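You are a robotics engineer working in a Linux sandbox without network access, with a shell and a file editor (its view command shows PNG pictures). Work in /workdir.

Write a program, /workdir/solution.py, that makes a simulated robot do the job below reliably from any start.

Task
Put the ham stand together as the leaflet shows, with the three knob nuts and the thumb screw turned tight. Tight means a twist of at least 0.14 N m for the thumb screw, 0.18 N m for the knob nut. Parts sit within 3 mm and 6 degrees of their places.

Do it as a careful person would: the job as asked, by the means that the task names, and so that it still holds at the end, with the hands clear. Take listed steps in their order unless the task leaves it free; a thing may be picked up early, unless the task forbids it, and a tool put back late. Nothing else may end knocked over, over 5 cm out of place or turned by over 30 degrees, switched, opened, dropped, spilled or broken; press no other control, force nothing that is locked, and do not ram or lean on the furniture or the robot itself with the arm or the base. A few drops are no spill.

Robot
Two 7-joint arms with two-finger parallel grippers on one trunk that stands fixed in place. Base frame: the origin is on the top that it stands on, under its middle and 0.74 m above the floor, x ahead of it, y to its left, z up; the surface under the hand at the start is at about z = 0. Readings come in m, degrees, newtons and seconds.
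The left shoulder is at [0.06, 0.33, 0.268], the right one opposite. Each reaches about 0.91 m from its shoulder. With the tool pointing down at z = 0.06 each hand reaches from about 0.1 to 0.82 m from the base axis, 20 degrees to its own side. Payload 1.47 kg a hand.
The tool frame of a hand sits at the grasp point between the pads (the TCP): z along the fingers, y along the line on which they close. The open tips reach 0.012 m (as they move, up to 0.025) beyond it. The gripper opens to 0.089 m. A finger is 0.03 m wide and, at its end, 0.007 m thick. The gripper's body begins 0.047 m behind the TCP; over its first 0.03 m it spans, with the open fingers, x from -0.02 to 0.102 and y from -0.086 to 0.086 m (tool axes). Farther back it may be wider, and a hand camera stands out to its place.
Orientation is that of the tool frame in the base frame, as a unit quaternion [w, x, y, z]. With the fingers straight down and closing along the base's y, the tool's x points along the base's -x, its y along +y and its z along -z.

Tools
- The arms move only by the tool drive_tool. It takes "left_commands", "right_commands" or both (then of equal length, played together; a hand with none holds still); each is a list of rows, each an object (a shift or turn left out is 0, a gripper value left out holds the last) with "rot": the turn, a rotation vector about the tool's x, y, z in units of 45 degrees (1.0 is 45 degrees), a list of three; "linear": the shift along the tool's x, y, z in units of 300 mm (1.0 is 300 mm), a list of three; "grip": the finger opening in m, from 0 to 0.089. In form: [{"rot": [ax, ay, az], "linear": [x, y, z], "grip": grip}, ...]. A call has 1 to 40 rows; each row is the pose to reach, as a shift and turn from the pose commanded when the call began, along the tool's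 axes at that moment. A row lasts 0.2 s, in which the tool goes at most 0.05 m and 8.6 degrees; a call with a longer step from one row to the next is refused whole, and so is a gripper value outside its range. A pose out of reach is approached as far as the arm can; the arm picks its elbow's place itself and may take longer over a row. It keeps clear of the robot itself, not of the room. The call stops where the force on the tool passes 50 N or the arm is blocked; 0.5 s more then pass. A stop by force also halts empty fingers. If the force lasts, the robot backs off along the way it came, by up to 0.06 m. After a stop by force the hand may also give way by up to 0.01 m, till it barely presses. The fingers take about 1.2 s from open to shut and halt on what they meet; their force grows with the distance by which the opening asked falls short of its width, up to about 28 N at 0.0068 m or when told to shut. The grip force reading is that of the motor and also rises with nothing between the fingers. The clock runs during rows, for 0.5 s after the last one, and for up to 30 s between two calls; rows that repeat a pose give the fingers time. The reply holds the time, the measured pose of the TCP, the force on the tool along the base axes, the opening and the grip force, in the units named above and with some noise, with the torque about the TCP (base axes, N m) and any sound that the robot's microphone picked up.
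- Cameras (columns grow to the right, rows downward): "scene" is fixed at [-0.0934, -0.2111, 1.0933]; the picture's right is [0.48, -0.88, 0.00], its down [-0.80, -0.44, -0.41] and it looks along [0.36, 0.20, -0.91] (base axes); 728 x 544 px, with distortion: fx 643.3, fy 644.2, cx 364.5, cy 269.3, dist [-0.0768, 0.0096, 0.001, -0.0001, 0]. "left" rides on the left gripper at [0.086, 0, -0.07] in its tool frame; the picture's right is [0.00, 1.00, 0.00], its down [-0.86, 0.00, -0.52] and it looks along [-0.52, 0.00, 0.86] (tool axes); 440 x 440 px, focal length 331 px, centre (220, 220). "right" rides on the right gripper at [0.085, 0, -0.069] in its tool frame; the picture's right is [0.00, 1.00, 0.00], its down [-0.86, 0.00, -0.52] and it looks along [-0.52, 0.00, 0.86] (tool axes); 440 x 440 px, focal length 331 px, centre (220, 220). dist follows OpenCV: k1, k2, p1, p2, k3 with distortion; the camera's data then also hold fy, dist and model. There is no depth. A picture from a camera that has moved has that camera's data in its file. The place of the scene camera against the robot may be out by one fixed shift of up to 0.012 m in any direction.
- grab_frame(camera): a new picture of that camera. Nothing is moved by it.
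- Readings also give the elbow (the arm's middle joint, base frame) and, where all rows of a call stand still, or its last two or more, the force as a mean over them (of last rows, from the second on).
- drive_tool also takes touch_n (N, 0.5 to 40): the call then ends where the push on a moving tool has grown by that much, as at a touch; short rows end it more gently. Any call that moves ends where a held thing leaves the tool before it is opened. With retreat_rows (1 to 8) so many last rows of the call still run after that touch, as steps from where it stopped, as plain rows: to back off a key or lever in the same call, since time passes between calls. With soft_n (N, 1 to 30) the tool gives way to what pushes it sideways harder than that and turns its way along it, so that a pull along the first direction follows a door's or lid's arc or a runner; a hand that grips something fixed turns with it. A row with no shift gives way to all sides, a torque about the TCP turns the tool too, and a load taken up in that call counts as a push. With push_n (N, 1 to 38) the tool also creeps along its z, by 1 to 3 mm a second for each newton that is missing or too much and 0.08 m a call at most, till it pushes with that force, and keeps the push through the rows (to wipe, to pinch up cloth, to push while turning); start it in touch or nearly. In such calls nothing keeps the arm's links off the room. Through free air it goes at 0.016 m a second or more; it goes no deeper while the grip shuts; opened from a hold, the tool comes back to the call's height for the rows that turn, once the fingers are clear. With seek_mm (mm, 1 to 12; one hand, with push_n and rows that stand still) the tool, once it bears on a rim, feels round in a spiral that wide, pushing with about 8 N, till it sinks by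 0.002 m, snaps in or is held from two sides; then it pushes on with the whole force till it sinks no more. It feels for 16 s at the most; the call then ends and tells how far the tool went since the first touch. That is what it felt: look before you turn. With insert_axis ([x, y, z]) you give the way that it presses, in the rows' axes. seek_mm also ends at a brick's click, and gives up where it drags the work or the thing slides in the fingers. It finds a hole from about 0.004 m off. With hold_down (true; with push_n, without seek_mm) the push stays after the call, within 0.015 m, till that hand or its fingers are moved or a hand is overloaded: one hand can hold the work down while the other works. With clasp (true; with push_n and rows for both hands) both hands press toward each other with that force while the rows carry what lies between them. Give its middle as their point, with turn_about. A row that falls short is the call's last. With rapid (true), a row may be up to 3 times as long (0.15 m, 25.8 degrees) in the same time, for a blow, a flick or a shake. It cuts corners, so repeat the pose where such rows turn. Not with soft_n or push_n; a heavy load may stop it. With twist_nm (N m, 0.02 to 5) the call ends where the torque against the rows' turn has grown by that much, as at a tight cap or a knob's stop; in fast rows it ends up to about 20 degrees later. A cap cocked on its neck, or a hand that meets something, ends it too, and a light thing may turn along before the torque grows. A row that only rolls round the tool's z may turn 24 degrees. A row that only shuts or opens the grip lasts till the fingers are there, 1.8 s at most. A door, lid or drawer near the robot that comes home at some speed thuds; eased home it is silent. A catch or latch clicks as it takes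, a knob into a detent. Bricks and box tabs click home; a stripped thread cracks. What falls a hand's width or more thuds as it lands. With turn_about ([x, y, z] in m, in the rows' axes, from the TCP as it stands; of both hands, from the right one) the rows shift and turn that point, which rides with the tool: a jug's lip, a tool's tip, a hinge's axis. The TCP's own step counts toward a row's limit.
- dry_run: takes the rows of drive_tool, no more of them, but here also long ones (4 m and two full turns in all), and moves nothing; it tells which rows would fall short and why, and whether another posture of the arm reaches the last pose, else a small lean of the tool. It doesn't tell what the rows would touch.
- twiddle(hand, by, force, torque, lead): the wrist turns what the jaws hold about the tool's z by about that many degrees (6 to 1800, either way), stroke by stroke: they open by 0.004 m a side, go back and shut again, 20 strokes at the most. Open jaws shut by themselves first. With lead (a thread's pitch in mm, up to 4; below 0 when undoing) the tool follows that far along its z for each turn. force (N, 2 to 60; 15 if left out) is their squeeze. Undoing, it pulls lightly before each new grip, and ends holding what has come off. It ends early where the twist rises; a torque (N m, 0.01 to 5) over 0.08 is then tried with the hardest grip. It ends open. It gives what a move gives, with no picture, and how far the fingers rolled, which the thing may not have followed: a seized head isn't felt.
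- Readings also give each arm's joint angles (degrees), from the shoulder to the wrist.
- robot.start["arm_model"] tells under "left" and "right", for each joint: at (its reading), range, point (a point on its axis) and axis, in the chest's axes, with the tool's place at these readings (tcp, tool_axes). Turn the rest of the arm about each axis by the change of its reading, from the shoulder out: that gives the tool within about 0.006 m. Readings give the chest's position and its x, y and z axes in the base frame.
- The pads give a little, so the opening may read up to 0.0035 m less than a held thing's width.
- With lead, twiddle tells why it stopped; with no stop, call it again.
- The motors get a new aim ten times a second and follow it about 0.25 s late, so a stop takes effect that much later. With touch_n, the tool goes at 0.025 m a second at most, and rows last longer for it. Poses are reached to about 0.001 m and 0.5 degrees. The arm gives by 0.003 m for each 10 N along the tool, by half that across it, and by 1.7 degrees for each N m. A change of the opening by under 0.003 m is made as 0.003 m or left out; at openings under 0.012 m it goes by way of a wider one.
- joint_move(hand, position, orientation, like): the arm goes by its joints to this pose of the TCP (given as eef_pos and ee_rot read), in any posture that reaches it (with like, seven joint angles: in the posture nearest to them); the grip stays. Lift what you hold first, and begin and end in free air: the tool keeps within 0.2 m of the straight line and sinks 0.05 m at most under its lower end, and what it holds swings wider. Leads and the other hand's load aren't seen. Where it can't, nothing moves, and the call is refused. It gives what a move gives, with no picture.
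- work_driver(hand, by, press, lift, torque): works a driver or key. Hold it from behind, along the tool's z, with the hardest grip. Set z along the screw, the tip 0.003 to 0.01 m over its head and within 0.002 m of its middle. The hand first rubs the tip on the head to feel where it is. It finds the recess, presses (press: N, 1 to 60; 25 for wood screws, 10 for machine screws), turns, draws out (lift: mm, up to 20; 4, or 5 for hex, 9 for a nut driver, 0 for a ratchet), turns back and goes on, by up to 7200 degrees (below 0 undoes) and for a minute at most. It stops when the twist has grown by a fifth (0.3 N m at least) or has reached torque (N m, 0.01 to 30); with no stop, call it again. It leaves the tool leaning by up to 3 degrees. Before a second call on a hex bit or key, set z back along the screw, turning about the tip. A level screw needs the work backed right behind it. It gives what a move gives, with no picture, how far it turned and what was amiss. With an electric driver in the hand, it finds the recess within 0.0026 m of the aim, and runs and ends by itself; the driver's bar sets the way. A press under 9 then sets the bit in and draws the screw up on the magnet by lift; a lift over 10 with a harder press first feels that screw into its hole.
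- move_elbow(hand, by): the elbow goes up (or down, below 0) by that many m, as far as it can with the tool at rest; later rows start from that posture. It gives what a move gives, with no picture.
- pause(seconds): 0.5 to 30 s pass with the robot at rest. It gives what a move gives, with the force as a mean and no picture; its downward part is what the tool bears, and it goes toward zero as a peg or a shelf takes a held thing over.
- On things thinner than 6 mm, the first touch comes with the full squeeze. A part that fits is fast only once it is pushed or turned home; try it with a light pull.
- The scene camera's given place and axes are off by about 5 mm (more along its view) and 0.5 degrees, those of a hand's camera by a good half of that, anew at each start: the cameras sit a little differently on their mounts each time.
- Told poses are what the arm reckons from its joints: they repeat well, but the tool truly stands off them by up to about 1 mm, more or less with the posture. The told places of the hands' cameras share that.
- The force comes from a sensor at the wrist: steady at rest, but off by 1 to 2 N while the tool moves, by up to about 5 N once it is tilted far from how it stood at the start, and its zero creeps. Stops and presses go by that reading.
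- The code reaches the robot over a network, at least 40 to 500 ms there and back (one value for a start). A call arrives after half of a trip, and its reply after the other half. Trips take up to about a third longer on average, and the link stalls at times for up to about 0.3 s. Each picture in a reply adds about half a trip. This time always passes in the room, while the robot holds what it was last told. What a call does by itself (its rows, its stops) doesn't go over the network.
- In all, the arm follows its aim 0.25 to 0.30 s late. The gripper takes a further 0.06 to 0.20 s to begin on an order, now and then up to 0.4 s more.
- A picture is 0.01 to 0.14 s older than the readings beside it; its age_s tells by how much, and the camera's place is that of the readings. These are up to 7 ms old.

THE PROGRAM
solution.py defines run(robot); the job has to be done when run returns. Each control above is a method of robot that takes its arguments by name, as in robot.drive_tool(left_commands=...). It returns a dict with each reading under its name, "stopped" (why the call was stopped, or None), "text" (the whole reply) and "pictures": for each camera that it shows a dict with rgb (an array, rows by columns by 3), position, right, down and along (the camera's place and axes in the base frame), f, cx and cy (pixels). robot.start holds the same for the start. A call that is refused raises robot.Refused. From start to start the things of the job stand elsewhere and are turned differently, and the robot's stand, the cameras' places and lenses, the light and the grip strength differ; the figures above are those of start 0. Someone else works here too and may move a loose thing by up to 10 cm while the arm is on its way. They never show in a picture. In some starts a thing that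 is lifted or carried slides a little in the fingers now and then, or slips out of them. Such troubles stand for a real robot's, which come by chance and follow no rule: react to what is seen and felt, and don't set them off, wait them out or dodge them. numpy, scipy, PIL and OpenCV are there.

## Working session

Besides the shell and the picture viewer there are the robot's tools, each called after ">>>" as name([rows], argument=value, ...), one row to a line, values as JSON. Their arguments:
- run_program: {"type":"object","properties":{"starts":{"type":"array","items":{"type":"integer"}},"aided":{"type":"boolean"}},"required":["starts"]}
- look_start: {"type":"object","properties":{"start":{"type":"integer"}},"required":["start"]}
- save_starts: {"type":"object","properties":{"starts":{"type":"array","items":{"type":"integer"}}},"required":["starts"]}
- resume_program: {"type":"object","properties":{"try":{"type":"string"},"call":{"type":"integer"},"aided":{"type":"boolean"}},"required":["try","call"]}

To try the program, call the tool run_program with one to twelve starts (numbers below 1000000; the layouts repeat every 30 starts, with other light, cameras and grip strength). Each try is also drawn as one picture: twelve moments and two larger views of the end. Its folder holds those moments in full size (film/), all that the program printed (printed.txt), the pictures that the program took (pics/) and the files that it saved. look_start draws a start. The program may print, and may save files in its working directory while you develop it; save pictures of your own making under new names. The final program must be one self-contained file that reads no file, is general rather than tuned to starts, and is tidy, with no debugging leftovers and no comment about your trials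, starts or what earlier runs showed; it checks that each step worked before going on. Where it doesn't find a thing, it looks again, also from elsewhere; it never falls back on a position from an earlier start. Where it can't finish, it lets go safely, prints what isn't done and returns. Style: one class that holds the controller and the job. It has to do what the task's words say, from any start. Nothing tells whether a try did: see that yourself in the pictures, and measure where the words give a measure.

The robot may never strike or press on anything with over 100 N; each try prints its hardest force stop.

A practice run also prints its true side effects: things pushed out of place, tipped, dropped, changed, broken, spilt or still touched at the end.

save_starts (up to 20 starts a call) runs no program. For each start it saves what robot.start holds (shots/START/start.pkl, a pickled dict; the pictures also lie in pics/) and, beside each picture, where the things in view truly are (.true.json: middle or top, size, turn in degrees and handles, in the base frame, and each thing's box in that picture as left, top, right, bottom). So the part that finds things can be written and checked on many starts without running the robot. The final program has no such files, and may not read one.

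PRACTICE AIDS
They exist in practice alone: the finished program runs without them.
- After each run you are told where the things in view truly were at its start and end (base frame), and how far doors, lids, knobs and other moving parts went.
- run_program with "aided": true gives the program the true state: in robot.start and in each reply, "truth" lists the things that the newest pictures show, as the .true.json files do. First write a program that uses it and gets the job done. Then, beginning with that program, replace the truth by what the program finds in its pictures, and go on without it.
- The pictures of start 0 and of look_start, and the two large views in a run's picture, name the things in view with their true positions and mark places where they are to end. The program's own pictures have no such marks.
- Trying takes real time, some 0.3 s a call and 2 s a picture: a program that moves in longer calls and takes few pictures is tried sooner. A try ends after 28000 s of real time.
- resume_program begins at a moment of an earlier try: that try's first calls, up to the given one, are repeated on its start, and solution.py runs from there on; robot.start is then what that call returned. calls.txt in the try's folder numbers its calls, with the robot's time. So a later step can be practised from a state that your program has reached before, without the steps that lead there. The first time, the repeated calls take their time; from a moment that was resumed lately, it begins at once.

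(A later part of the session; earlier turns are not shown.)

```bash
cd /workdir; cat src/c_vision.py
```

```text
# ----------------------------------------------------------------------------------------- seeing

# Log red / green, log blue / green and a range of log brightness, all against the table's green.
PALETTE = (("green", 0.0, 0.0, -0.9, 0.5), ("black", 0.19, 0.24, -4.0, -0.45), ("black", 0.08, 0.08, -4.0, -1.15),
           ("grey", 0.21, 0.21, -0.25, 2.0), ("wood", 0.43, -0.09, 0.05, 1.0), ("orange", 0.51, -0.1, -1.5, -0.15),
           ("brown", 0.51, 0.03, -1.5, -0.35), ("red", 0.85, 0.2, -1.5, 0.5))
ALIKE = {"mirror": {"grey": 1.0}, "grey": {"grey": 1.0, "wood": 0.6, "orange": 0.6, "brown": 0.6, "black": 0.6},
         "wood": {"wood": 1.0, "orange": 0.6}, "orange": {"orange": 1.0, "wood": 0.7, "brown": 0.7},
         "brown": {"brown": 1.0, "orange": 0.8}, "black": {"black": 1.0}, "red": {"red": 1.0}}
STANDS_OUT = {"mirror": ("wood", "orange", "brown"), "brown": ("wood", "orange"), "orange": ("wood", "orange"),
              "black": ("wood", "orange", "brown", "mirror"), "red": ("wood", "orange", "brown", "mirror", "black")}
FAINT = 0.016  # the step in felt brightness that counts as half an edge
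CELL = 0.004  # of the map of the table
CORNER = np.array([-0.2, -1.0])
CELLS = (275, 500)


def spread(x, y, z, about_x, about_y, about_z):
    """How unsure a pose is, from millimetres and degrees."""
    return np.r_[np.array([x, y, z]) * MM, np.radians([about_x, about_y, about_z])]


def log_light(rgb):
    return np.log(cv2.GaussianBlur(rgb.astype(np.float32), (0, 0), 0.8) + 5)


def table_light(views):
    """The log colour of the table, which is the greenest fifth of these views."""
    light = np.vstack([log_light(view.rgb).reshape(-1, 3)[::7] for view in views])
    green = light @ (-1, 2, -1)
    return np.median(light[green > np.percentile(green, 80)], 0)


def colour_shares(view):
    """For each colour of the palette, how likely each pixel has it."""
    light = log_light(view.rgb) - view.camera.table
    red, blue, bright = np.minimum(light[..., 0] - light[..., 1], 0.85), light[..., 2] - light[..., 1], light.mean(2)
    misfits = np.array([((red - a) ** 2 + (blue - b) ** 2) / 0.06 ** 2 + (bright - np.clip(bright, low, high)) ** 2 / 0.1 ** 2
                        for _, a, b, low, high in PALETTE])
    odds = np.exp((misfits.min(0) - misfits) / 2)
    shares = {}
    for (colour, *_), share in zip(PALETTE, odds / odds.sum(0)):
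        shares[colour] = shares.get(colour, 0) + share
    return shares


def eye_pose(view):
    return view.told @ view.camera.error


def projected(view, points):
    """The pixels of these points, and their depths."""
    seen = moved(inverse(eye_pose(view)), points)
    return seen[..., :2] / np.maximum(seen[..., 2:], 0.01) * view.focal + view.centre, seen[..., 2]


def flattened(view, picture, corner, cell, size, height):
    """A picture of this view laid onto the level plane at a height; columns run along x, rows along y."""
    plane = inverse(eye_pose(view)) @ [[cell, 0, corner[0]], [0, cell, corner[1]], [0, 0, height], [0, 0, 1]]
    lens = np.array([[view.focal, 0, view.centre[0]], [0, view.focal, view.centre[1]], [0, 0, 1]])
    flat = cv2.warpPerspective(picture, lens @ plane[:3], size, flags=cv2.INTER_LINEAR | cv2.WARP_INVERSE_MAP)
    flat[plane[2, 0] * np.arange(size[0]) + plane[2, 1] * np.arange(size[1])[:, None] + plane[2, 2] < 0.01] = 0
    return flat


def silhouette(view, solids, margin):
    """The pixels that these convex solids cover, each given by its corners."""
    mask = np.zeros(view.rgb.shape[:2], np.uint8)
    for corners in solids:
        pixels, depth = projected(view, corners)
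        if depth.min() > 0:
            cv2.fillConvexPoly(mask, cv2.convexHull(np.round(pixels).astype(np.int32)), 1)
    return cv2.dilate(mask, np.ones((2 * margin + 1,) * 2)) > 0


def table_map(views):
    """Which cells of the map show the bare table in these views."""
    green = sum(flattened(view, colour_shares(view)["green"], CORNER, CELL, CELLS, 0.0) > 0.7 for view in views)
    return cv2.morphologyEx((green > 0).astype(np.uint8), cv2.MORPH_OPEN, np.ones((7, 7)))


def table_outline(bare):
    """The convex outline of the table, from the large patches of its map."""
    _, labels, stats, _ = cv2.connectedComponentsWithStats(bare)
    large = 1 + np.flatnonzero(stats[1:, cv2.CC_STAT_AREA] > 0.1 * stats[1:, cv2.CC_STAT_AREA].max())
    return cv2.convexHull(cv2.findNonZero(np.isin(labels, large).astype(np.uint8)))[:, 0] * CELL + CORNER


def evidence(view, colour, known, outline):
    """For each pixel: what it says for a thing of this colour, what it says just beside one, and whether it counts."""
    eye = eye_pose(view)
    rows, columns = np.indices(view.rgb.shape[:2])
    rays = np.dstack([columns - view.centre[0], rows - view.centre[1], np.full(rows.shape, view.focal)]) @ eye[:3, :3].T
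    ground = (eye[:2, 3] + rays[..., :2] * eye[2, 3] / np.maximum(-rays[..., 2:], 1e-3) - CORNER) / CELL
    table = cv2.fillConvexPoly(np.zeros(CELLS[::-1], np.uint8), np.round((outline - CORNER) / CELL).astype(np.int32), 1)
    counts = cv2.remap(table, ground.astype(np.float32), None, cv2.INTER_NEAREST) > 0
    colours = view.colours
    own, bare = sum(share * colours[name] for name, share in ALIKE[colour].items()), colours["green"]
    for thing in known + view.riders:
        solids, backdrop = [moved(thing.pose, corners) for corners in thing.shape.solids], thing.shape.colour
        if backdrop not in STANDS_OUT.get(colour, ("wood",)):
            counts &= ~silhouette(view, solids, 2)
        elif backdrop in ("mirror", "black"):
            counts &= ~silhouette(view, solids, 2) | (own > 0.5)
        else:
            dull = colours["orange"] + colours["brown"] * (colour != "brown" or backdrop != "wood")
            wooden = silhouette(view, solids, 2) * (colours["wood"] + dull)
            if backdrop == "wood" and colour in ("black", "brown"):  # dark things take on the hue of its bright top
                tinged = silhouette(view, [solids[0][4:]], 0) * dull
                own, wooden = np.maximum(own, tinged), wooden - tinged
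            own, bare = own * (1 - wooden), np.maximum(bare, wooden)
    near = cv2.dilate(own, np.ones((3, 3)))
    return (np.dstack([1.3 * near - 0.7 * bare * (1 - near) - 0.3, -own, np.ones(own.shape)]) * counts[..., None]).astype(np.float32)


def likely_spots(model, views, clues, heights):
    """The four points, at these heights, where the views agree best on a patch of this thing's colour."""
    maps = [sum(flattened(view, clue, CORNER, CELL, CELLS, height) for view, clue in zip(views, clues)) for height in heights]
    storeys = np.array([sum(weight * cv2.GaussianBlur(-one[..., 1] / np.maximum(one[..., 2], 2), (0, 0), size * model.radius / CELL)
                            for size, weight in ((0.3, 1.0), (1.0, -0.8))) for one in maps])
    own, spots = storeys.max(0), []
    peaks = own * (own == cv2.dilate(own, np.ones((7, 7))))
    while len(spots) < 4 and peaks.max() > 0.015:
        row, column = np.unravel_index(peaks.argmax(), peaks.shape)
        spots.append(np.r_[CORNER + (column * CELL, row * CELL), heights[storeys[:, row, column].argmax()]])
        cv2.circle(peaks, (int(column), int(row)), round((0.012 + 0.5 * model.radius) / CELL), 0, -1)
    return spots


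def painted(model, pose, eye, corner, cell, size, height):
    """The thing as the eye sees it against a level plane: 2 where its colour shows, 1 where another may."""
    points = moved(pose, model.rings) - eye
    flat = eye[:2] + points[:, :2] * (eye[2] - height) / np.maximum(-points[:, 2:], 0.01)
    pixels = np.round((flat - corner) / cell * 8).astype(np.int32)
    sights, normals = moved(pose, model.centres) - eye, model.normals @ pose[:3, :3].T
    facing = (unit(sights) * normals).sum(1)
    plain = model.plain
    if model.colour == "mirror":
        plain = unit(sights)[:, 2] - 2 * facing * normals[:, 2] > -0.3
    picture = np.zeros((size, size), np.uint8)
    for face in np.argsort(-np.linalg.norm(sights, axis=1)):
        if facing[face] < 0:
            cv2.fillPoly(picture, [pixels[model.ends[face]:model.ends[face + 1]]], 1 + int(plain[face]), shift=3)
    return picture


def matched(model, poses, span, views, clues, rises=(0.0,)):
    """These poses, each shifted by up to span and by one of the rises till its picture agrees best with the views.

    The best comes first. area is how much of the thing the views show, share how far they bear that out (1 at best).
    """
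    centre = moved(poses[0], model.middle)
    cell = max(1.3 * MM, model.radius / 22)
    half, play = round(1.35 * model.radius / cell) + 4, round(span / cell)
    corner, size = centre[:2] - half * cell, fft.next_fast_len(2 * (half + play) + 1, True)
    flats = np.array([[flattened(view, clue, corner - play * cell, cell, (size, size), centre[2] + rise)
                       for view, clue in zip(views, clues)] for rise in rises]).transpose(0, 1, 4, 2, 3)
    used = np.argsort(-flats[:, :, 2].sum((0, 2, 3)))[:3]
    eyes, spectra = [eye_pose(views[k])[:3, 3] for k in used], fft.rfft2(flats[:, used, :2])
    found = []
    for pose in poses:
        pictures = [painted(model, pose, eye, corner, cell, 2 * half + 1, centre[2]) for eye in eyes]
        patterns = np.array([[picture == 2, (cv2.dilate(picture, np.ones((7, 7))) > 0) & (picture == 0)]
                             for picture in pictures], np.float32)
        gains = fft.irfft2((spectra * fft.rfft2(patterns, (size, size)).conj()).sum((1, 2)), (size, size))
        gains = gains[:, :2 * play + 1, :2 * play + 1]
        gains[moved(pose, model.corners)[:, 2].min() + rises < -0.004 - 0.1 * model.radius] = -1e9
        storey, row, column = np.unravel_index(gains.argmax(), gains.shape)
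        shown = flats[storey, used, 2, row:row + 2 * half + 1, column:column + 2 * half + 1] * patterns[:, 0]
        area = max(shown.sum(), 0.6 * patterns[0, 0].sum(), 1)
        found.append(Record(pose=shift((column - play) * cell, (row - play) * cell, rises[storey]) @ pose,
                            area=area, share=gains.max() / area))
    return sorted(found, key=lambda match: -match.share * match.area)


def resting_matches(model, spot, views, clues):
    """For each way that the thing can rest, the best match near a spot."""
    found = []
    for way, rest in enumerate(model.rests):
        yaws = np.arange(0, 360 / (model.turns if way == 0 else 1), 15)
        match = matched(model, [shift(*spot) @ turn(z=yaw) @ rest for yaw in yaws], 0.012 + 0.6 * model.radius, views, clues)[0]
        if match.share > 0.1:
            middle = moved(match.pose, model.middle)
            found.append(matched(model, [swung(match.pose, middle, yaw) for yaw in range(-9, 10, 3)],
                                 0.004 + 0.15 * model.radius, views, clues)[0].pose)
    return found


def tumbled_matches(model, spot, views, clues):
    """The best matches near a spot that differ from each other, with the thing turned any way."""
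    poses = [shift(*spot) @ turn(z=yaw) @ turn(y=tilt) @ turn(z=spin) @ shift(*-model.middle)
             for tilt in range(0, 181, 18) for yaw in range(0, 360, 18)
             for spin in np.linspace(0, 360 / model.turns, math.ceil(0.1 + 19.8 * math.sin(math.radians(tilt)) / model.turns), False)]
    stride, found = 0.003 + 0.08 * model.radius, []
    for match in matched(model, poses, 0.012 + 0.5 * model.radius, views, clues, stride * np.arange(-2, 5))[:300]:
        if len(found) < 12 and all(apart(match.pose @ twin, other.pose)[1] > 30 for other in found for twin in model.twins):
            found.append(match)
    for angle in (9, 4):
        found = [matched(model, [swung(match.pose, moved(match.pose, model.middle), *spin)
                                 for spin in itertools.product((0, -angle, angle), repeat=3)],
                         stride, views, clues, stride * angle / 18 * np.arange(-1, 2))[0] for match in found]
    return [match.pose for match in found if match.share > 0]


def hidden(points, eye, things):
    """Which points have one of the things between them and the eye."""
    covered = np.zeros(len(points), bool)
    sights = unit(points - eye)
    for thing in things:
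        offset = moved(thing.pose, thing.shape.middle) - eye
        near = np.flatnonzero(np.linalg.norm(np.cross(sights, offset), axis=1) < thing.shape.radius)
        planes = thing.shape.planes
        local = inverse(thing.pose)
        start = moved(local, points[near]) @ planes[..., :3].transpose(0, 2, 1) + planes[:, None, :, 3] + 0.3 * MM
        end = (planes[..., :3] @ moved(local, eye) + planes[..., 3] + 0.3 * MM)[:, None]
        crossing = start / np.where(start == end, 1e-12, start - end)
        enter = np.where(start > 0, np.where(end > 0, 2, crossing), 0).max(2)
        leave = np.where(end > 0, crossing, 1).min(2)
        covered[near] |= (enter < leave).any(0)
    return covered


def edge_samples(view, thing, others, reach):
    """The thing's edges that this view should show, each with the edges that lie across it in the picture."""
    eye = eye_pose(view)
    edges = thing.shape.edges
    sights = moved(inverse(thing.pose), eye[:3, 3]) - edges[:, :3]
    one, other = (sights * edges[:, 6:9]).sum(1) > 0, (sights * edges[:, 9:12]).sum(1) > 0
    points = moved(thing.pose, edges[:, :3])
    pixels, depth = projected(view, points)
    shown = np.where(edges[:, 13] > 0, one ^ other, one | other) & (depth > 0.02)
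    shown &= ((pixels > 3) & (pixels < np.array(view.rgb.shape[1::-1]) - 4)).all(1)
    shown[shown] = ~hidden(points[shown], eye[:3, 3], [thing] + [other for other in others if other is not thing])
    if not shown.any():
        return None
    edges, points, pixels, depth, contour = edges[shown], points[shown], pixels[shown], depth[shown], (one ^ other)[shown]
    slopes = (view.focal * eye[:3, :2].T - (pixels - view.centre)[..., None] * eye[:3, 2]) / depth[:, None, None]
    along = (slopes @ (edges[:, 3:6] @ thing.pose[:3, :3].T)[..., None])[..., 0]
    across = unit(along)[:, ::-1] * (-1, 1)
    offsets = np.arange(-reach - 1, reach + 1.1, 0.5)
    line = pixels[:, None] + offsets[:, None] * across[:, None]
    light = sum(cv2.remap(view.light, (line + step * unit(along)[:, None]).astype(np.float32), None, cv2.INTER_CUBIC,
                          borderMode=cv2.BORDER_REPLICATE) for step in (-1.5, 0, 1.5)).clip(0) / 3
    change, felt = (np.linalg.norm(profile[:, 2:] - profile[:, :-2], axis=2) for profile in (light, light ** 0.23))
    before, peak, after = change[:, :-2], change[:, 1:-1], change[:, 2:]
    strength = np.where((peak > before) & (peak >= after), 1 - FAINT ** 2 / (felt[:, 1:-1] ** 2 + FAINT ** 2), 0)
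    places = offsets[2:-2] + 0.25 * np.clip((after - before) / np.maximum(2 * peak - before - after, 1e-9), -2, 2)
    best = np.argsort(-strength, axis=1)[:, :3 + reach // 3]
    return Record(points=points, slopes=(across[:, None] @ slopes)[:, 0], contour=contour,
                  lengths=np.linalg.norm(along, axis=1) * edges[:, 12],
                  places=np.take_along_axis(places, best, 1), strengths=np.take_along_axis(strength, best, 1))


def joined(samples):
    return Record(**{name: np.concatenate([vars(sample)[name] for sample in samples]) for name in vars(samples[0])})


def levers(samples, pivot):
    """How far each sample moves across its edge, in pixels, for a small shift and turn of this frame."""
    return np.hstack([samples.slopes @ pivot[:3, :3], np.cross(samples.points - pivot[:3, 3], samples.slopes) @ pivot[:3, :3]])


def stepped(step):
    return shift(*step[:3]) @ turn(*np.degrees(step[3:]))


def best_step(samples, lever, unsure, step, starts, widths):
    """The step, out from these starts, that lays the samples best on the picture's edges without straying far."""
    weights = samples.lengths * np.where(samples.contour, 0.25, 0.15)
    every = np.arange(len(weights))
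    limit = math.ceil(np.abs(samples.places).max() + 2 * widths[0])
    offsets = np.arange(-limit, limit + 0.1, 0.25)
    for width in widths:
        pulls = samples.strengths[:, None] * np.exp(-0.5 * ((offsets[:, None] - samples.places[:, None]) / width) ** 2)
        aims, pulls = np.take_along_axis(samples.places, pulls.argmax(2), 1), pulls.max(2) * weights[:, None]
        for repeat in range(4):
            cells = np.clip(np.round(((starts - step) @ lever.T + limit) * 4).astype(int), 0, len(offsets) - 1)
            merit = pulls[every, cells].sum(1) - 0.5 * ((starts / unsure) ** 2).sum(1)
            kept = np.argsort(-merit)[:40]
            starts, cells = starts[kept], cells[kept]
            if repeat < 3:
                pulled = lever.T * (pulls[every, cells] / width ** 2)[:, None]
                starts = np.linalg.solve(pulled @ lever + np.diag(unsure ** -2),
                                         pulled @ (aims[every, cells] + lever @ step)[..., None])[..., 0]
    return starts[0]


def fitted(thing, views, others, unsure, pivot=None):
    """The thing's pose by its edges. unsure is along and about the pivot's axes: upright ones at its foot if none.

    support is the share of its edges that the pictures show there, length how many pixels of them are in view.
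    """
    if pivot is None:
        pivot = shift(*moved(thing.pose, thing.shape.middle)[:2], moved(thing.pose, thing.shape.corners)[:, 2].min())
    trial = Record(**{**vars(thing), "support": 0.0, "length": 0.0})
    nearest = min(np.linalg.norm(moved(thing.pose, thing.shape.middle) - view.told[:3, 3]) for view in views)
    stray = (unsure[:3].max() + 0.5 * unsure[3:].max() * thing.shape.radius) * views[0].focal / nearest
    step, chance = np.zeros(6), np.random.default_rng(0)
    for reach, count in ((int(np.clip(2.5 * stray, 4, 45)), 1500), (6, 1), (3, 1), (3, 0)):
        samples = [edge_samples(view, trial, [other for other in [*others, *view.riders] if other is not thing], reach)
                   for view in views]
        if not any(samples):
            return trial
        samples = joined([sample for sample in samples if sample])
        if count:
            starts = step + chance.normal(size=(count, 6)) * unsure * np.linspace(0, 1.4, count)[:, None]
            step = best_step(samples, levers(samples, pivot @ shift(*step[:3])), unsure, step, starts,
                             np.geomspace(max(reach / 6, 1.0), 0.8, 2 + reach // 15))
            trial.pose = pivot @ stepped(step) @ inverse(pivot) @ thing.pose
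    weights = samples.lengths * np.where(samples.contour, 1.0, 0.6)
    trial.length = weights.sum()
    trial.support = weights @ (samples.strengths * np.exp(-0.5 * samples.places ** 2)).max(1) / trial.length
    return trial


def calibrate(views, things):
    """Finds how a camera really sits on its hand, from its fingers and from things that several of its views show."""
    camera, fingers = views[0].camera, views[0].riders[0]
    seen = fitted(fingers, views[:1], [], spread(3, 3, 3, 0.01, 0.01, 0.01), fingers.pose).pose
    camera.error = inverse(views[0].told) @ fingers.pose @ inverse(seen) @ eye_pose(views[0])
    things = [Record(shape=thing.shape, pose=thing.pose) for thing in things]
    unsure = np.concatenate([spread(3, 3, 3, 0.25, 0.25, 0.25)] + [spread(5, 5, 0.5, 0.1, 0.1, 2)] * len(things))
    done = np.zeros(len(unsure))
    for reach in (9, 5, 3):
        parts, rows = [], []
        for view in views:
            shown = [*things, view.riders[0]]
            for k, thing in enumerate(shown):
                samples = edge_samples(view, thing, shown, reach)
                if samples:
                    lever = np.zeros((len(samples.points), len(shown) + 1, 6))
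                    lever[:, 0], lever[:, 1 + k] = -levers(samples, eye_pose(view)), levers(samples, thing.pose)
                    parts.append(samples)
                    rows.append(lever[:, :-1].reshape(len(lever), -1))
        total = best_step(joined(parts), np.vstack(rows), unsure, done, done[None], (reach / 2.5, reach / 4))
        steps, done = (total - done).reshape(-1, 6), total
        camera.error = camera.error @ stepped(steps[0])
        for thing, step in zip(things, steps[1:]):
            thing.pose = thing.pose @ stepped(step)


def picture_pose(picture):
    return frame([picture["right"], picture["down"], picture["along"]], picture["position"])


def new_view(picture, camera, position, width):
    """A hand camera's picture, taken with the TCP at this position. Its riders are what goes along with the hand."""
    tool = picture_pose(picture) @ inverse(camera.mount)
    tool[:3, 3] = position
    light = cv2.GaussianBlur((picture["rgb"].astype(np.float32) / 255) ** 2.2, (0, 0), 0.6)
    return Record(rgb=picture["rgb"], light=light, colours=None, camera=camera, told=tool @ camera.mount,
                  focal=picture["f"], centre=np.array([picture["cx"], picture["cy"]]) - 0.5,
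                  tool=tool, riders=[Record(shape=finger_shape(round(width, 4)), pose=tool)])


def floor_at(spot, known):
    """The point of the table, or of the board's top, that would bear a loose thing at this spot."""
    over = any(depth_outside(thing.shape.planes, moved(inverse(thing.pose), np.array([[*spot[:2], 0.01]]))).min() < 0
               for thing in known if thing.kind == "board")
    return np.r_[spot[:2], 0.026 * over]


def settled(thing, known, tolerance):
    """The nearest pose in which the thing rests on what is under it, if that is within a tolerance; else its own."""
    model = thing.shape
    pose = max((thing.pose @ twin for twin in model.twins), key=lambda one: round(one[2, 2]))
    rest = max((rest @ twin for rest in model.rests for twin in model.twins), key=lambda one: one[2, :3] @ pose[2, :3])
    level = turn(z=heading(pose @ inverse(rest))) @ rest
    level = shift(*floor_at(moved(pose, model.middle), known) - moved(level, model.middle) * (1, 1, 0)) @ level
    return level if np.abs(moved(level - pose, model.corners)).max() < tolerance else pose


def best_fit(kind, resting, tumbled, views, clues, known):
    """The best fit from some poses that rest on a level and some that may not, with a merit of up to 3."""
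    model, fits = SHAPES[kind], []
    loose = 2 + 30 * model.radius
    for pose, flip in itertools.product(resting, (0, 180) if kind in ("board", "block", "tray") else (0,)):
        guess = thing_at(kind, swung(pose, moved(pose, model.middle), flip))
        fits.append(fitted(guess, views, known, spread(loose, loose, 1.5, 0.5, 0.5, 4)))
        fits[-1].pose = settled(fits[-1], known, 1.0)
        fits[-1].bonus = 0.08 if tumbled else 0.2 * (pose[2, 2] > 0.99)
    for pose in tumbled:
        fits.append(fitted(thing_at(kind, pose), views, known, spread(3, 3, 3, 4, 4, 4), shift(*moved(pose, model.middle))))
        fits[-1].pose, fits[-1].bonus = settled(fits[-1], known, 0.002), 0.0
    for fit in fits:
        match = matched(model, [fit.pose], 0.004 + 0.03 * model.radius, views, clues)[0]
        fit.area, fit.share = match.area, match.share
        fit.merit = fit.share + 2 * (fit.support * fit.length + 40) / (fit.length + 100)
    area, length = max(fit.area for fit in fits), max(1, *[fit.length for fit in fits])
    return max(fits, key=lambda fit: fit.share * fit.area / area + 2 * (fit.support - 0.5) * fit.length / length + fit.bonus)


def searched(kind, views, known, outline, guesses=None):
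    """The best match for a thing of this kind among what the known things leave unexplained, or None.

    Given a list of guesses at its pose, even an empty one, the thing may also lie tilted or on top of others.
    """
    model, fallen = SHAPES[kind], guesses is not None
    for view in views:
        view.colours = view.colours or colour_shares(view)
    clues = [evidence(view, model.colour, known, outline) for view in views]
    heights = min(model.middle[2], 0.02) + np.array([0, 0.025, 0.05] if fallen else [0])
    groups = [(resting_matches(model, floor_at(spot, known), views, clues), tumbled_matches(model, spot, views, clues) if fallen else [])
              for spot in likely_spots(model, views, clues, heights)]
    fits = [best_fit(kind, *group, views, clues, known) for group in groups + [([], guesses or [])] if any(map(len, group))]
    searched.fits = fits
    return max((fit for fit in fits if fit.merit > 1.65), key=lambda fit: fit.merit, default=None)
```

```bash
cd /workdir; cat src/d_arms.py
```

```text
# --------------------------------------------------------------------------------- arms and grips

WIDEST = 0.089
DOWN = turn(y=180)


def arm_from(model, chest):
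    axes, points = unit(np.array(model["axis"])), np.array(model["point"]) + chest
    twists = np.zeros((7, 4, 4))
    twists[:, :3, :3], twists[:, :3, 3] = np.cross(np.eye(3), axes[:, None]), np.cross(points, axes)
    return Record(at=np.array(model["at"]), limits=np.array(model["range"]), axes=axes, points=points, twists=twists,
                  home=frame(model["tool_axes"], np.array(model["tcp"]) + chest), shoulder=points[0],
                  span=np.linalg.norm(points[3] - points[1]) + np.linalg.norm(points[5] - points[3]))


def forward(arm, joints):
    """For rows of joint angles: the tool's poses, and a point on each joint's axis with its direction."""
    angles = np.radians(joints - arm.at).T[..., None, None]
    steps = EYE + np.sin(angles) * arm.twists[:, None] + (1 - np.cos(angles)) * (arm.twists @ arm.twists)[:, None]
    chain = np.stack(list(itertools.accumulate(steps, np.matmul)), 1)
    return (chain[:, -1] @ arm.home, (chain[..., :3, :3] @ arm.points[..., None])[..., 0] + chain[..., :3, 3],
            (chain[..., :3, :3] @ arm.axes[..., None])[..., 0])


def postures(arm, poses):
    """Elbow-up joint angles for these tool poses, and how much strain each means (infinite: out of reach)."""
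    wrists = poses[:, :3, 3] - 0.25 * poses[:, :3, 2] - arm.shoulder
    joints = np.tile([0.0, -20, 0, 100, 0, 80, 0], (len(poses), 1))
    joints[:, 0] = np.degrees(np.arctan2(wrists[:, 1], wrists[:, 0])) * arm.axes[0, 2]
    roll = inverse(forward(arm, joints)[0]) @ poses
    sense = arm.axes[6] @ arm.home[:3, 2]
    joints[:, 6] = sense * np.degrees(np.arctan2(roll[:, 1, 0] - roll[:, 0, 1], roll[:, 0, 0] + roll[:, 1, 1]))
    free = [0, 1, 3, 4, 5, 6]
    for _ in range(14):
        tools, points, axes = forward(arm, joints)
        error = np.hstack([poses[:, :3, 3] - tools[:, :3, 3], 0.15 * np.cross(tools[:, :3, :3], poses[:, :3, :3], axis=1).sum(2)])
        slopes = np.dstack([np.cross(axes, tools[:, None, :3, 3] - points), 0.3 * axes])[:, free]
        step = np.linalg.solve(slopes @ slopes.transpose(0, 2, 1) + 1e-4 * np.eye(6), slopes @ error[..., None])[..., 0]
        joints[:, free] += np.degrees(step * np.minimum(1, 0.4 / (np.abs(step).max(1, keepdims=True) + 1e-9)))
    joints[:, 6] = (joints[:, 6] + 180) % 360 - 180
    slack = np.minimum(joints - arm.limits[:, 0], arm.limits[:, 1] - joints) - (15, 5, 0, 2, 15, 8, 15)
    stretch = arm.span - 0.006 - np.linalg.norm(points[:, 5] - arm.shoulder, axis=1)
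    strain = np.exp(-np.abs(slack.min(1)) / 10) + np.exp(-np.abs(stretch) / 0.02) + (joints[:, 4] / 90) ** 2
    fine = (np.linalg.norm(error, axis=1) < 5e-4) & (slack.min(1) > 0) & (stretch > 0) & (joints[:, 5] > 10)
    return joints, np.where(fine, strain, np.inf)


@functools.lru_cache(maxsize=64)
def hand_balls(width, opening):
    """Balls (middle and radius, in the tool frame) that cover a hand which works between these two openings."""
    inner, tip = opening / 2 / MM, finger_reach(width) / MM
    elbow_y, elbow_z = np.array(knuckle(opening)) / MM
    side = [(x, inner + 3.8, tip - z, 3.8) for x in (-11.5, -4, 4, 11.5) for z in (3.8, 11)]
    side += [(x, inner + 7, tip - z, 7) for x in (-9, 0, 9) for z in (18, 28, 38)]
    side += [(x, y, z, 11) for x in (-6, 6) for y, z in ((inner + 14, tip - 48), (inner + 21, tip - 60), (elbow_y, elbow_z))]
    side += [(0, (elbow_y + 35) / 2, (elbow_z - 90) / 2, 17), (0, 27, -71, 25), (0, 22, -100, 31), (0, 10, -132, 40)]
    middle = [(0, 0, -71, 25), (0, 0, -165, 50), (0, 0, -205, 50), (0, 0, -250, 52), (-42, 0, -91, 21), (-42, 0, -110, 21),
              (92, 0, -81, 21), (71, 0, -98, 11), (54, 0, -113, 11)]
    return np.vstack([side, np.array(side) * (1, -1, 1, 1), middle]) * MM


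def box_distance(thing, points):
    """How far these points are from the box round a thing."""
    local = moved(inverse(thing.pose), points)
    return np.linalg.norm(local - np.clip(local, thing.shape.corners.min(0), thing.shape.corners.max(0)), axis=-1)


def clearance(arm, joints, balls, things):
    """For each posture, the least room between the arm, with these balls on its tool, and the things or the table."""
    tools, points, _ = forward(arm, joints)
    forearm = points[:, None, 3] + np.linspace(0, 1, 7)[:, None] * (points[:, 5] - points[:, 3])[:, None]
    centres = np.concatenate([balls[:, :3] @ tools[:, :3, :3].transpose(0, 2, 1) + tools[:, None, :3, 3], forearm], 1)
    radii = np.broadcast_to(np.r_[balls[:, 3], 0.07, 0.075, 0.075, 0.07, 0.06, 0.055, 0.055], centres.shape[:2])
    room = np.minimum(centres[..., 2] - radii + 0.004, 0.04)
    for thing in things:
        boxed = box_distance(thing, centres) - radii
        near = boxed < room
        closer = depth_outside(thing.shape.planes, moved(inverse(thing.pose), centres[near])).min(1) - radii[near]
        room[near] = np.minimum(room[near], np.maximum(boxed[near], closer))
    return room.min(1)


def effort(arm, poses, balls, things, margin):
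    """For each tool pose, what speaks against it: the arm's strain and a lack of room (infinite: it can't be)."""
    joints, costs = postures(arm, poses)
    reached = np.isfinite(costs)
    if reached.any():
        room = clearance(arm, joints[reached], balls, things)
        costs[reached] += np.where(room > margin, 2 * np.exp(-room.clip(margin) / 0.006), np.inf)
    return costs


def hold(point, across, width, depth, dislike=0.0):
    """The grips that close across a point of a part, from every side; the fingertips go past it by depth."""
    point, width, across = np.array(point) * MM, width * MM, unit(np.array(across, float))
    down = unit(across * across[2] - (0, 0, 1))
    middle = frame([np.cross(across, down), across, down], point)
    return [Record(pose=middle @ turn(y=pitch) @ turn(z=roll) @ shift(z=depth * MM - finger_reach(width)), point=point,
                   width=width, dislike=dislike) for pitch in range(0, 360, 15) for roll in (0, 180)]


def holds(point, across, width, depth, shallow, dislike=0.0):
    """Grips at a depth, and shallower ones for where there is no room for those."""
    return hold(point, across, width, depth, dislike) + hold(point, across, width, shallow, dislike + 0.5)


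def knob_holds(height, width):
    return [grip for across in circle(2, sides=24)[:12] for grip in holds((0, 0, height), (*across, 0), width, 5, 0)]


X, Y = (1, 0, 0), (0, 1, 0)
GRIPS = {
    "board": hold((60, 0, 35), X, 48, 5),
    "column": hold((0, 0, 70), X, 30, 13) + holds((0, 0, 70), Y, 30, 13, 4),
    "block": [grip for x in (-25, 0, 35) for grip in holds((x, 0, 11), Y, 50, 6, 0, abs(x + 25) / 200)],
    "cradle": holds((0, 0, 28), X, 44, 6, 0) + hold((0, 0, 6), Y, 12, 3, 3.0)
    + [grip for x in (-13, 13) for y in (-1, 1) for grip in hold((x, y * 44.5, 56.2), (0, -y * 0.675, 0.738), 4, 9, 1.5)],
    "arm": [grip for z in (111, 14) for across in (X, Y) for grip in holds((0, 0, z), across, 22, 14, 3)],
    "hoop": hold((0, 0, 108), X, 22, 10) + holds((0, 0, 69.5), Y, 78, 4, -1, 1.0),
    "dish": hold((0, 0, 18), X, 55.6, 6)
    + [grip for side in (-1, 1)
       for grip in hold((side * 26.7, 0, 18), X, 2.3, 6, 0.3) + hold((0, side * 53.7, 18), Y, 2.3, 6, 2.0)],
    "nut": knob_holds(12, 31),
    "screw": knob_holds(31, 32),
}


def opening_for(width):
    return min(width + 0.016, WIDEST)


@functools.lru_cache(maxsize=None)
def grips_of(kind):
    """The grips of a kind that the open hand can slide onto."""
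    def free(grip):
        balls = np.vstack([hand_balls(grip.width, opening_for(grip.width)) - (0, 0, back, 0) for back in (0, 0.015, 0.03, 0.05)])
        return (depth_outside(SHAPES[kind].planes, moved(grip.pose, balls[:, :3])).min(1) > balls[:, 3] + MM).all()
    return [grip for grip in GRIPS[kind] if free(grip)]


def squared_up(grip, tool):
    """The grip that results when the fingers close on a part from this tool pose, given in the part's frame."""
    across = grip.pose[:3, 1]
    pose = shift(*grip.point) @ turn(*np.degrees(np.cross(tool[:3, 1], across))) @ shift(*-grip.point) @ tool
    return Record(**{**vars(grip), "pose": shift(*across * (across @ (grip.point - pose[:3, 3]))) @ pose})


def longest_run(costs, most):
    """The start and length of the longest stretch of finite costs round a circle, and the cheapest of those."""
    twice = np.r_[costs, costs]
    for length in range(most, 0, -1):
        sums = [twice[start:start + length].mean() for start in range(len(costs))]
        if np.isfinite(min(sums)):
            return int(np.argmin(sums)), length
    return 0, 0


def lean(poses):
    """How far these tool poses are from pointing straight down, in degrees."""
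    return np.degrees(np.arccos(np.clip(-poses[..., 2, 2], -1, 1)))


def line(start, end, stride=0.045, swing=8.0):
    """Rows that lead straight from one pose to another."""
    distance, angle = apart(start, end)
    return between(start, end, max(1, math.ceil(distance / stride), math.ceil(angle / swing)))


def sweep(arm, start, end):
    """Rows that lead from one posture to another by the joints."""
    fine = forward(arm, np.linspace(start, end, 21))[0]
    longest = max(max(distance / 0.044, angle / 7.8) for distance, angle in map(apart, fine, fine[1:]))
    return list(forward(arm, np.linspace(start, end, math.ceil(20 * longest + 1e-6) + 1)[1:])[0])


def raised(arm, pose, height, balls, things):
    """The pose lifted to a height, as straight as the arm's reach and the room allow; None if it can't get there."""
    rise, inward = height - pose[2, 3], unit(np.r_[arm.shoulder[:2] - pose[:2, 3], 0])
    if rise < MM:
        return pose
    best, most = None, -np.inf
    for pull, side in ((0, 0), (0.3, 0), (0.6, 0), (1, 0), (-0.5, 0), (0.3, 0.4), (0.3, -0.4)):
        slant = inward * pull + np.cross(inward, (0, 0, side)) + (0, 0, 1)
        way = np.array([shift(*slant * up) @ pose for up in np.linspace(0, rise, 7)])
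        joints, strain = postures(arm, way)
        if np.isfinite(strain[-1]):
            room = clearance(arm, joints, balls, things)
            if room.min() > min(room[0], 0.01) - MM:
                return way[-1]
            if room.min() > most:
                best, most = way[-1], room.min()
    return best


def route(arm, start, goal, balls, things, margin):
    """The rows of the best way between two poses: up, over by the joints, and down. There are none if it lacks room."""
    best, least = [], np.inf
    for height in sorted({0.0, start[2, 3], goal[2, 3], *np.arange(0.12, 0.56, 0.04)}):
        first, last = (raised(arm, pose, height, balls, things) for pose in (start, goal))
        if first is None or last is None:
            continue
        poses = [start, *line(start, first), *sweep(arm, *postures(arm, np.array([first, last]))[0]), *line(last, goal)]
        rows = [row for before, row in zip(poses, poses[1:]) if not np.allclose(row, before, atol=1e-4)] or [goal]
        if len(rows) > least:
            break
        fine = np.array([start, *[pose for pair in zip([start, *rows], rows) for pose in between(*pair, 2)]])
        room = clearance(arm, postures(arm, fine)[0], balls, things)
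        gone = np.r_[0, np.cumsum(np.linalg.norm(np.diff(fine[:, :3, 3], axis=0), axis=1))]
        wanted = np.minimum(0.025, np.minimum(room[0] + 0.15 * gone, room[-1] + 0.15 * (gone[-1] - gone)) - 0.002)
        cost = len(rows) + 3000 * max(0.0, (wanted - room).max())
        if cost < least and (room > np.minimum(wanted - 0.002, margin)).all():
            best, least = rows, cost
    return best
```

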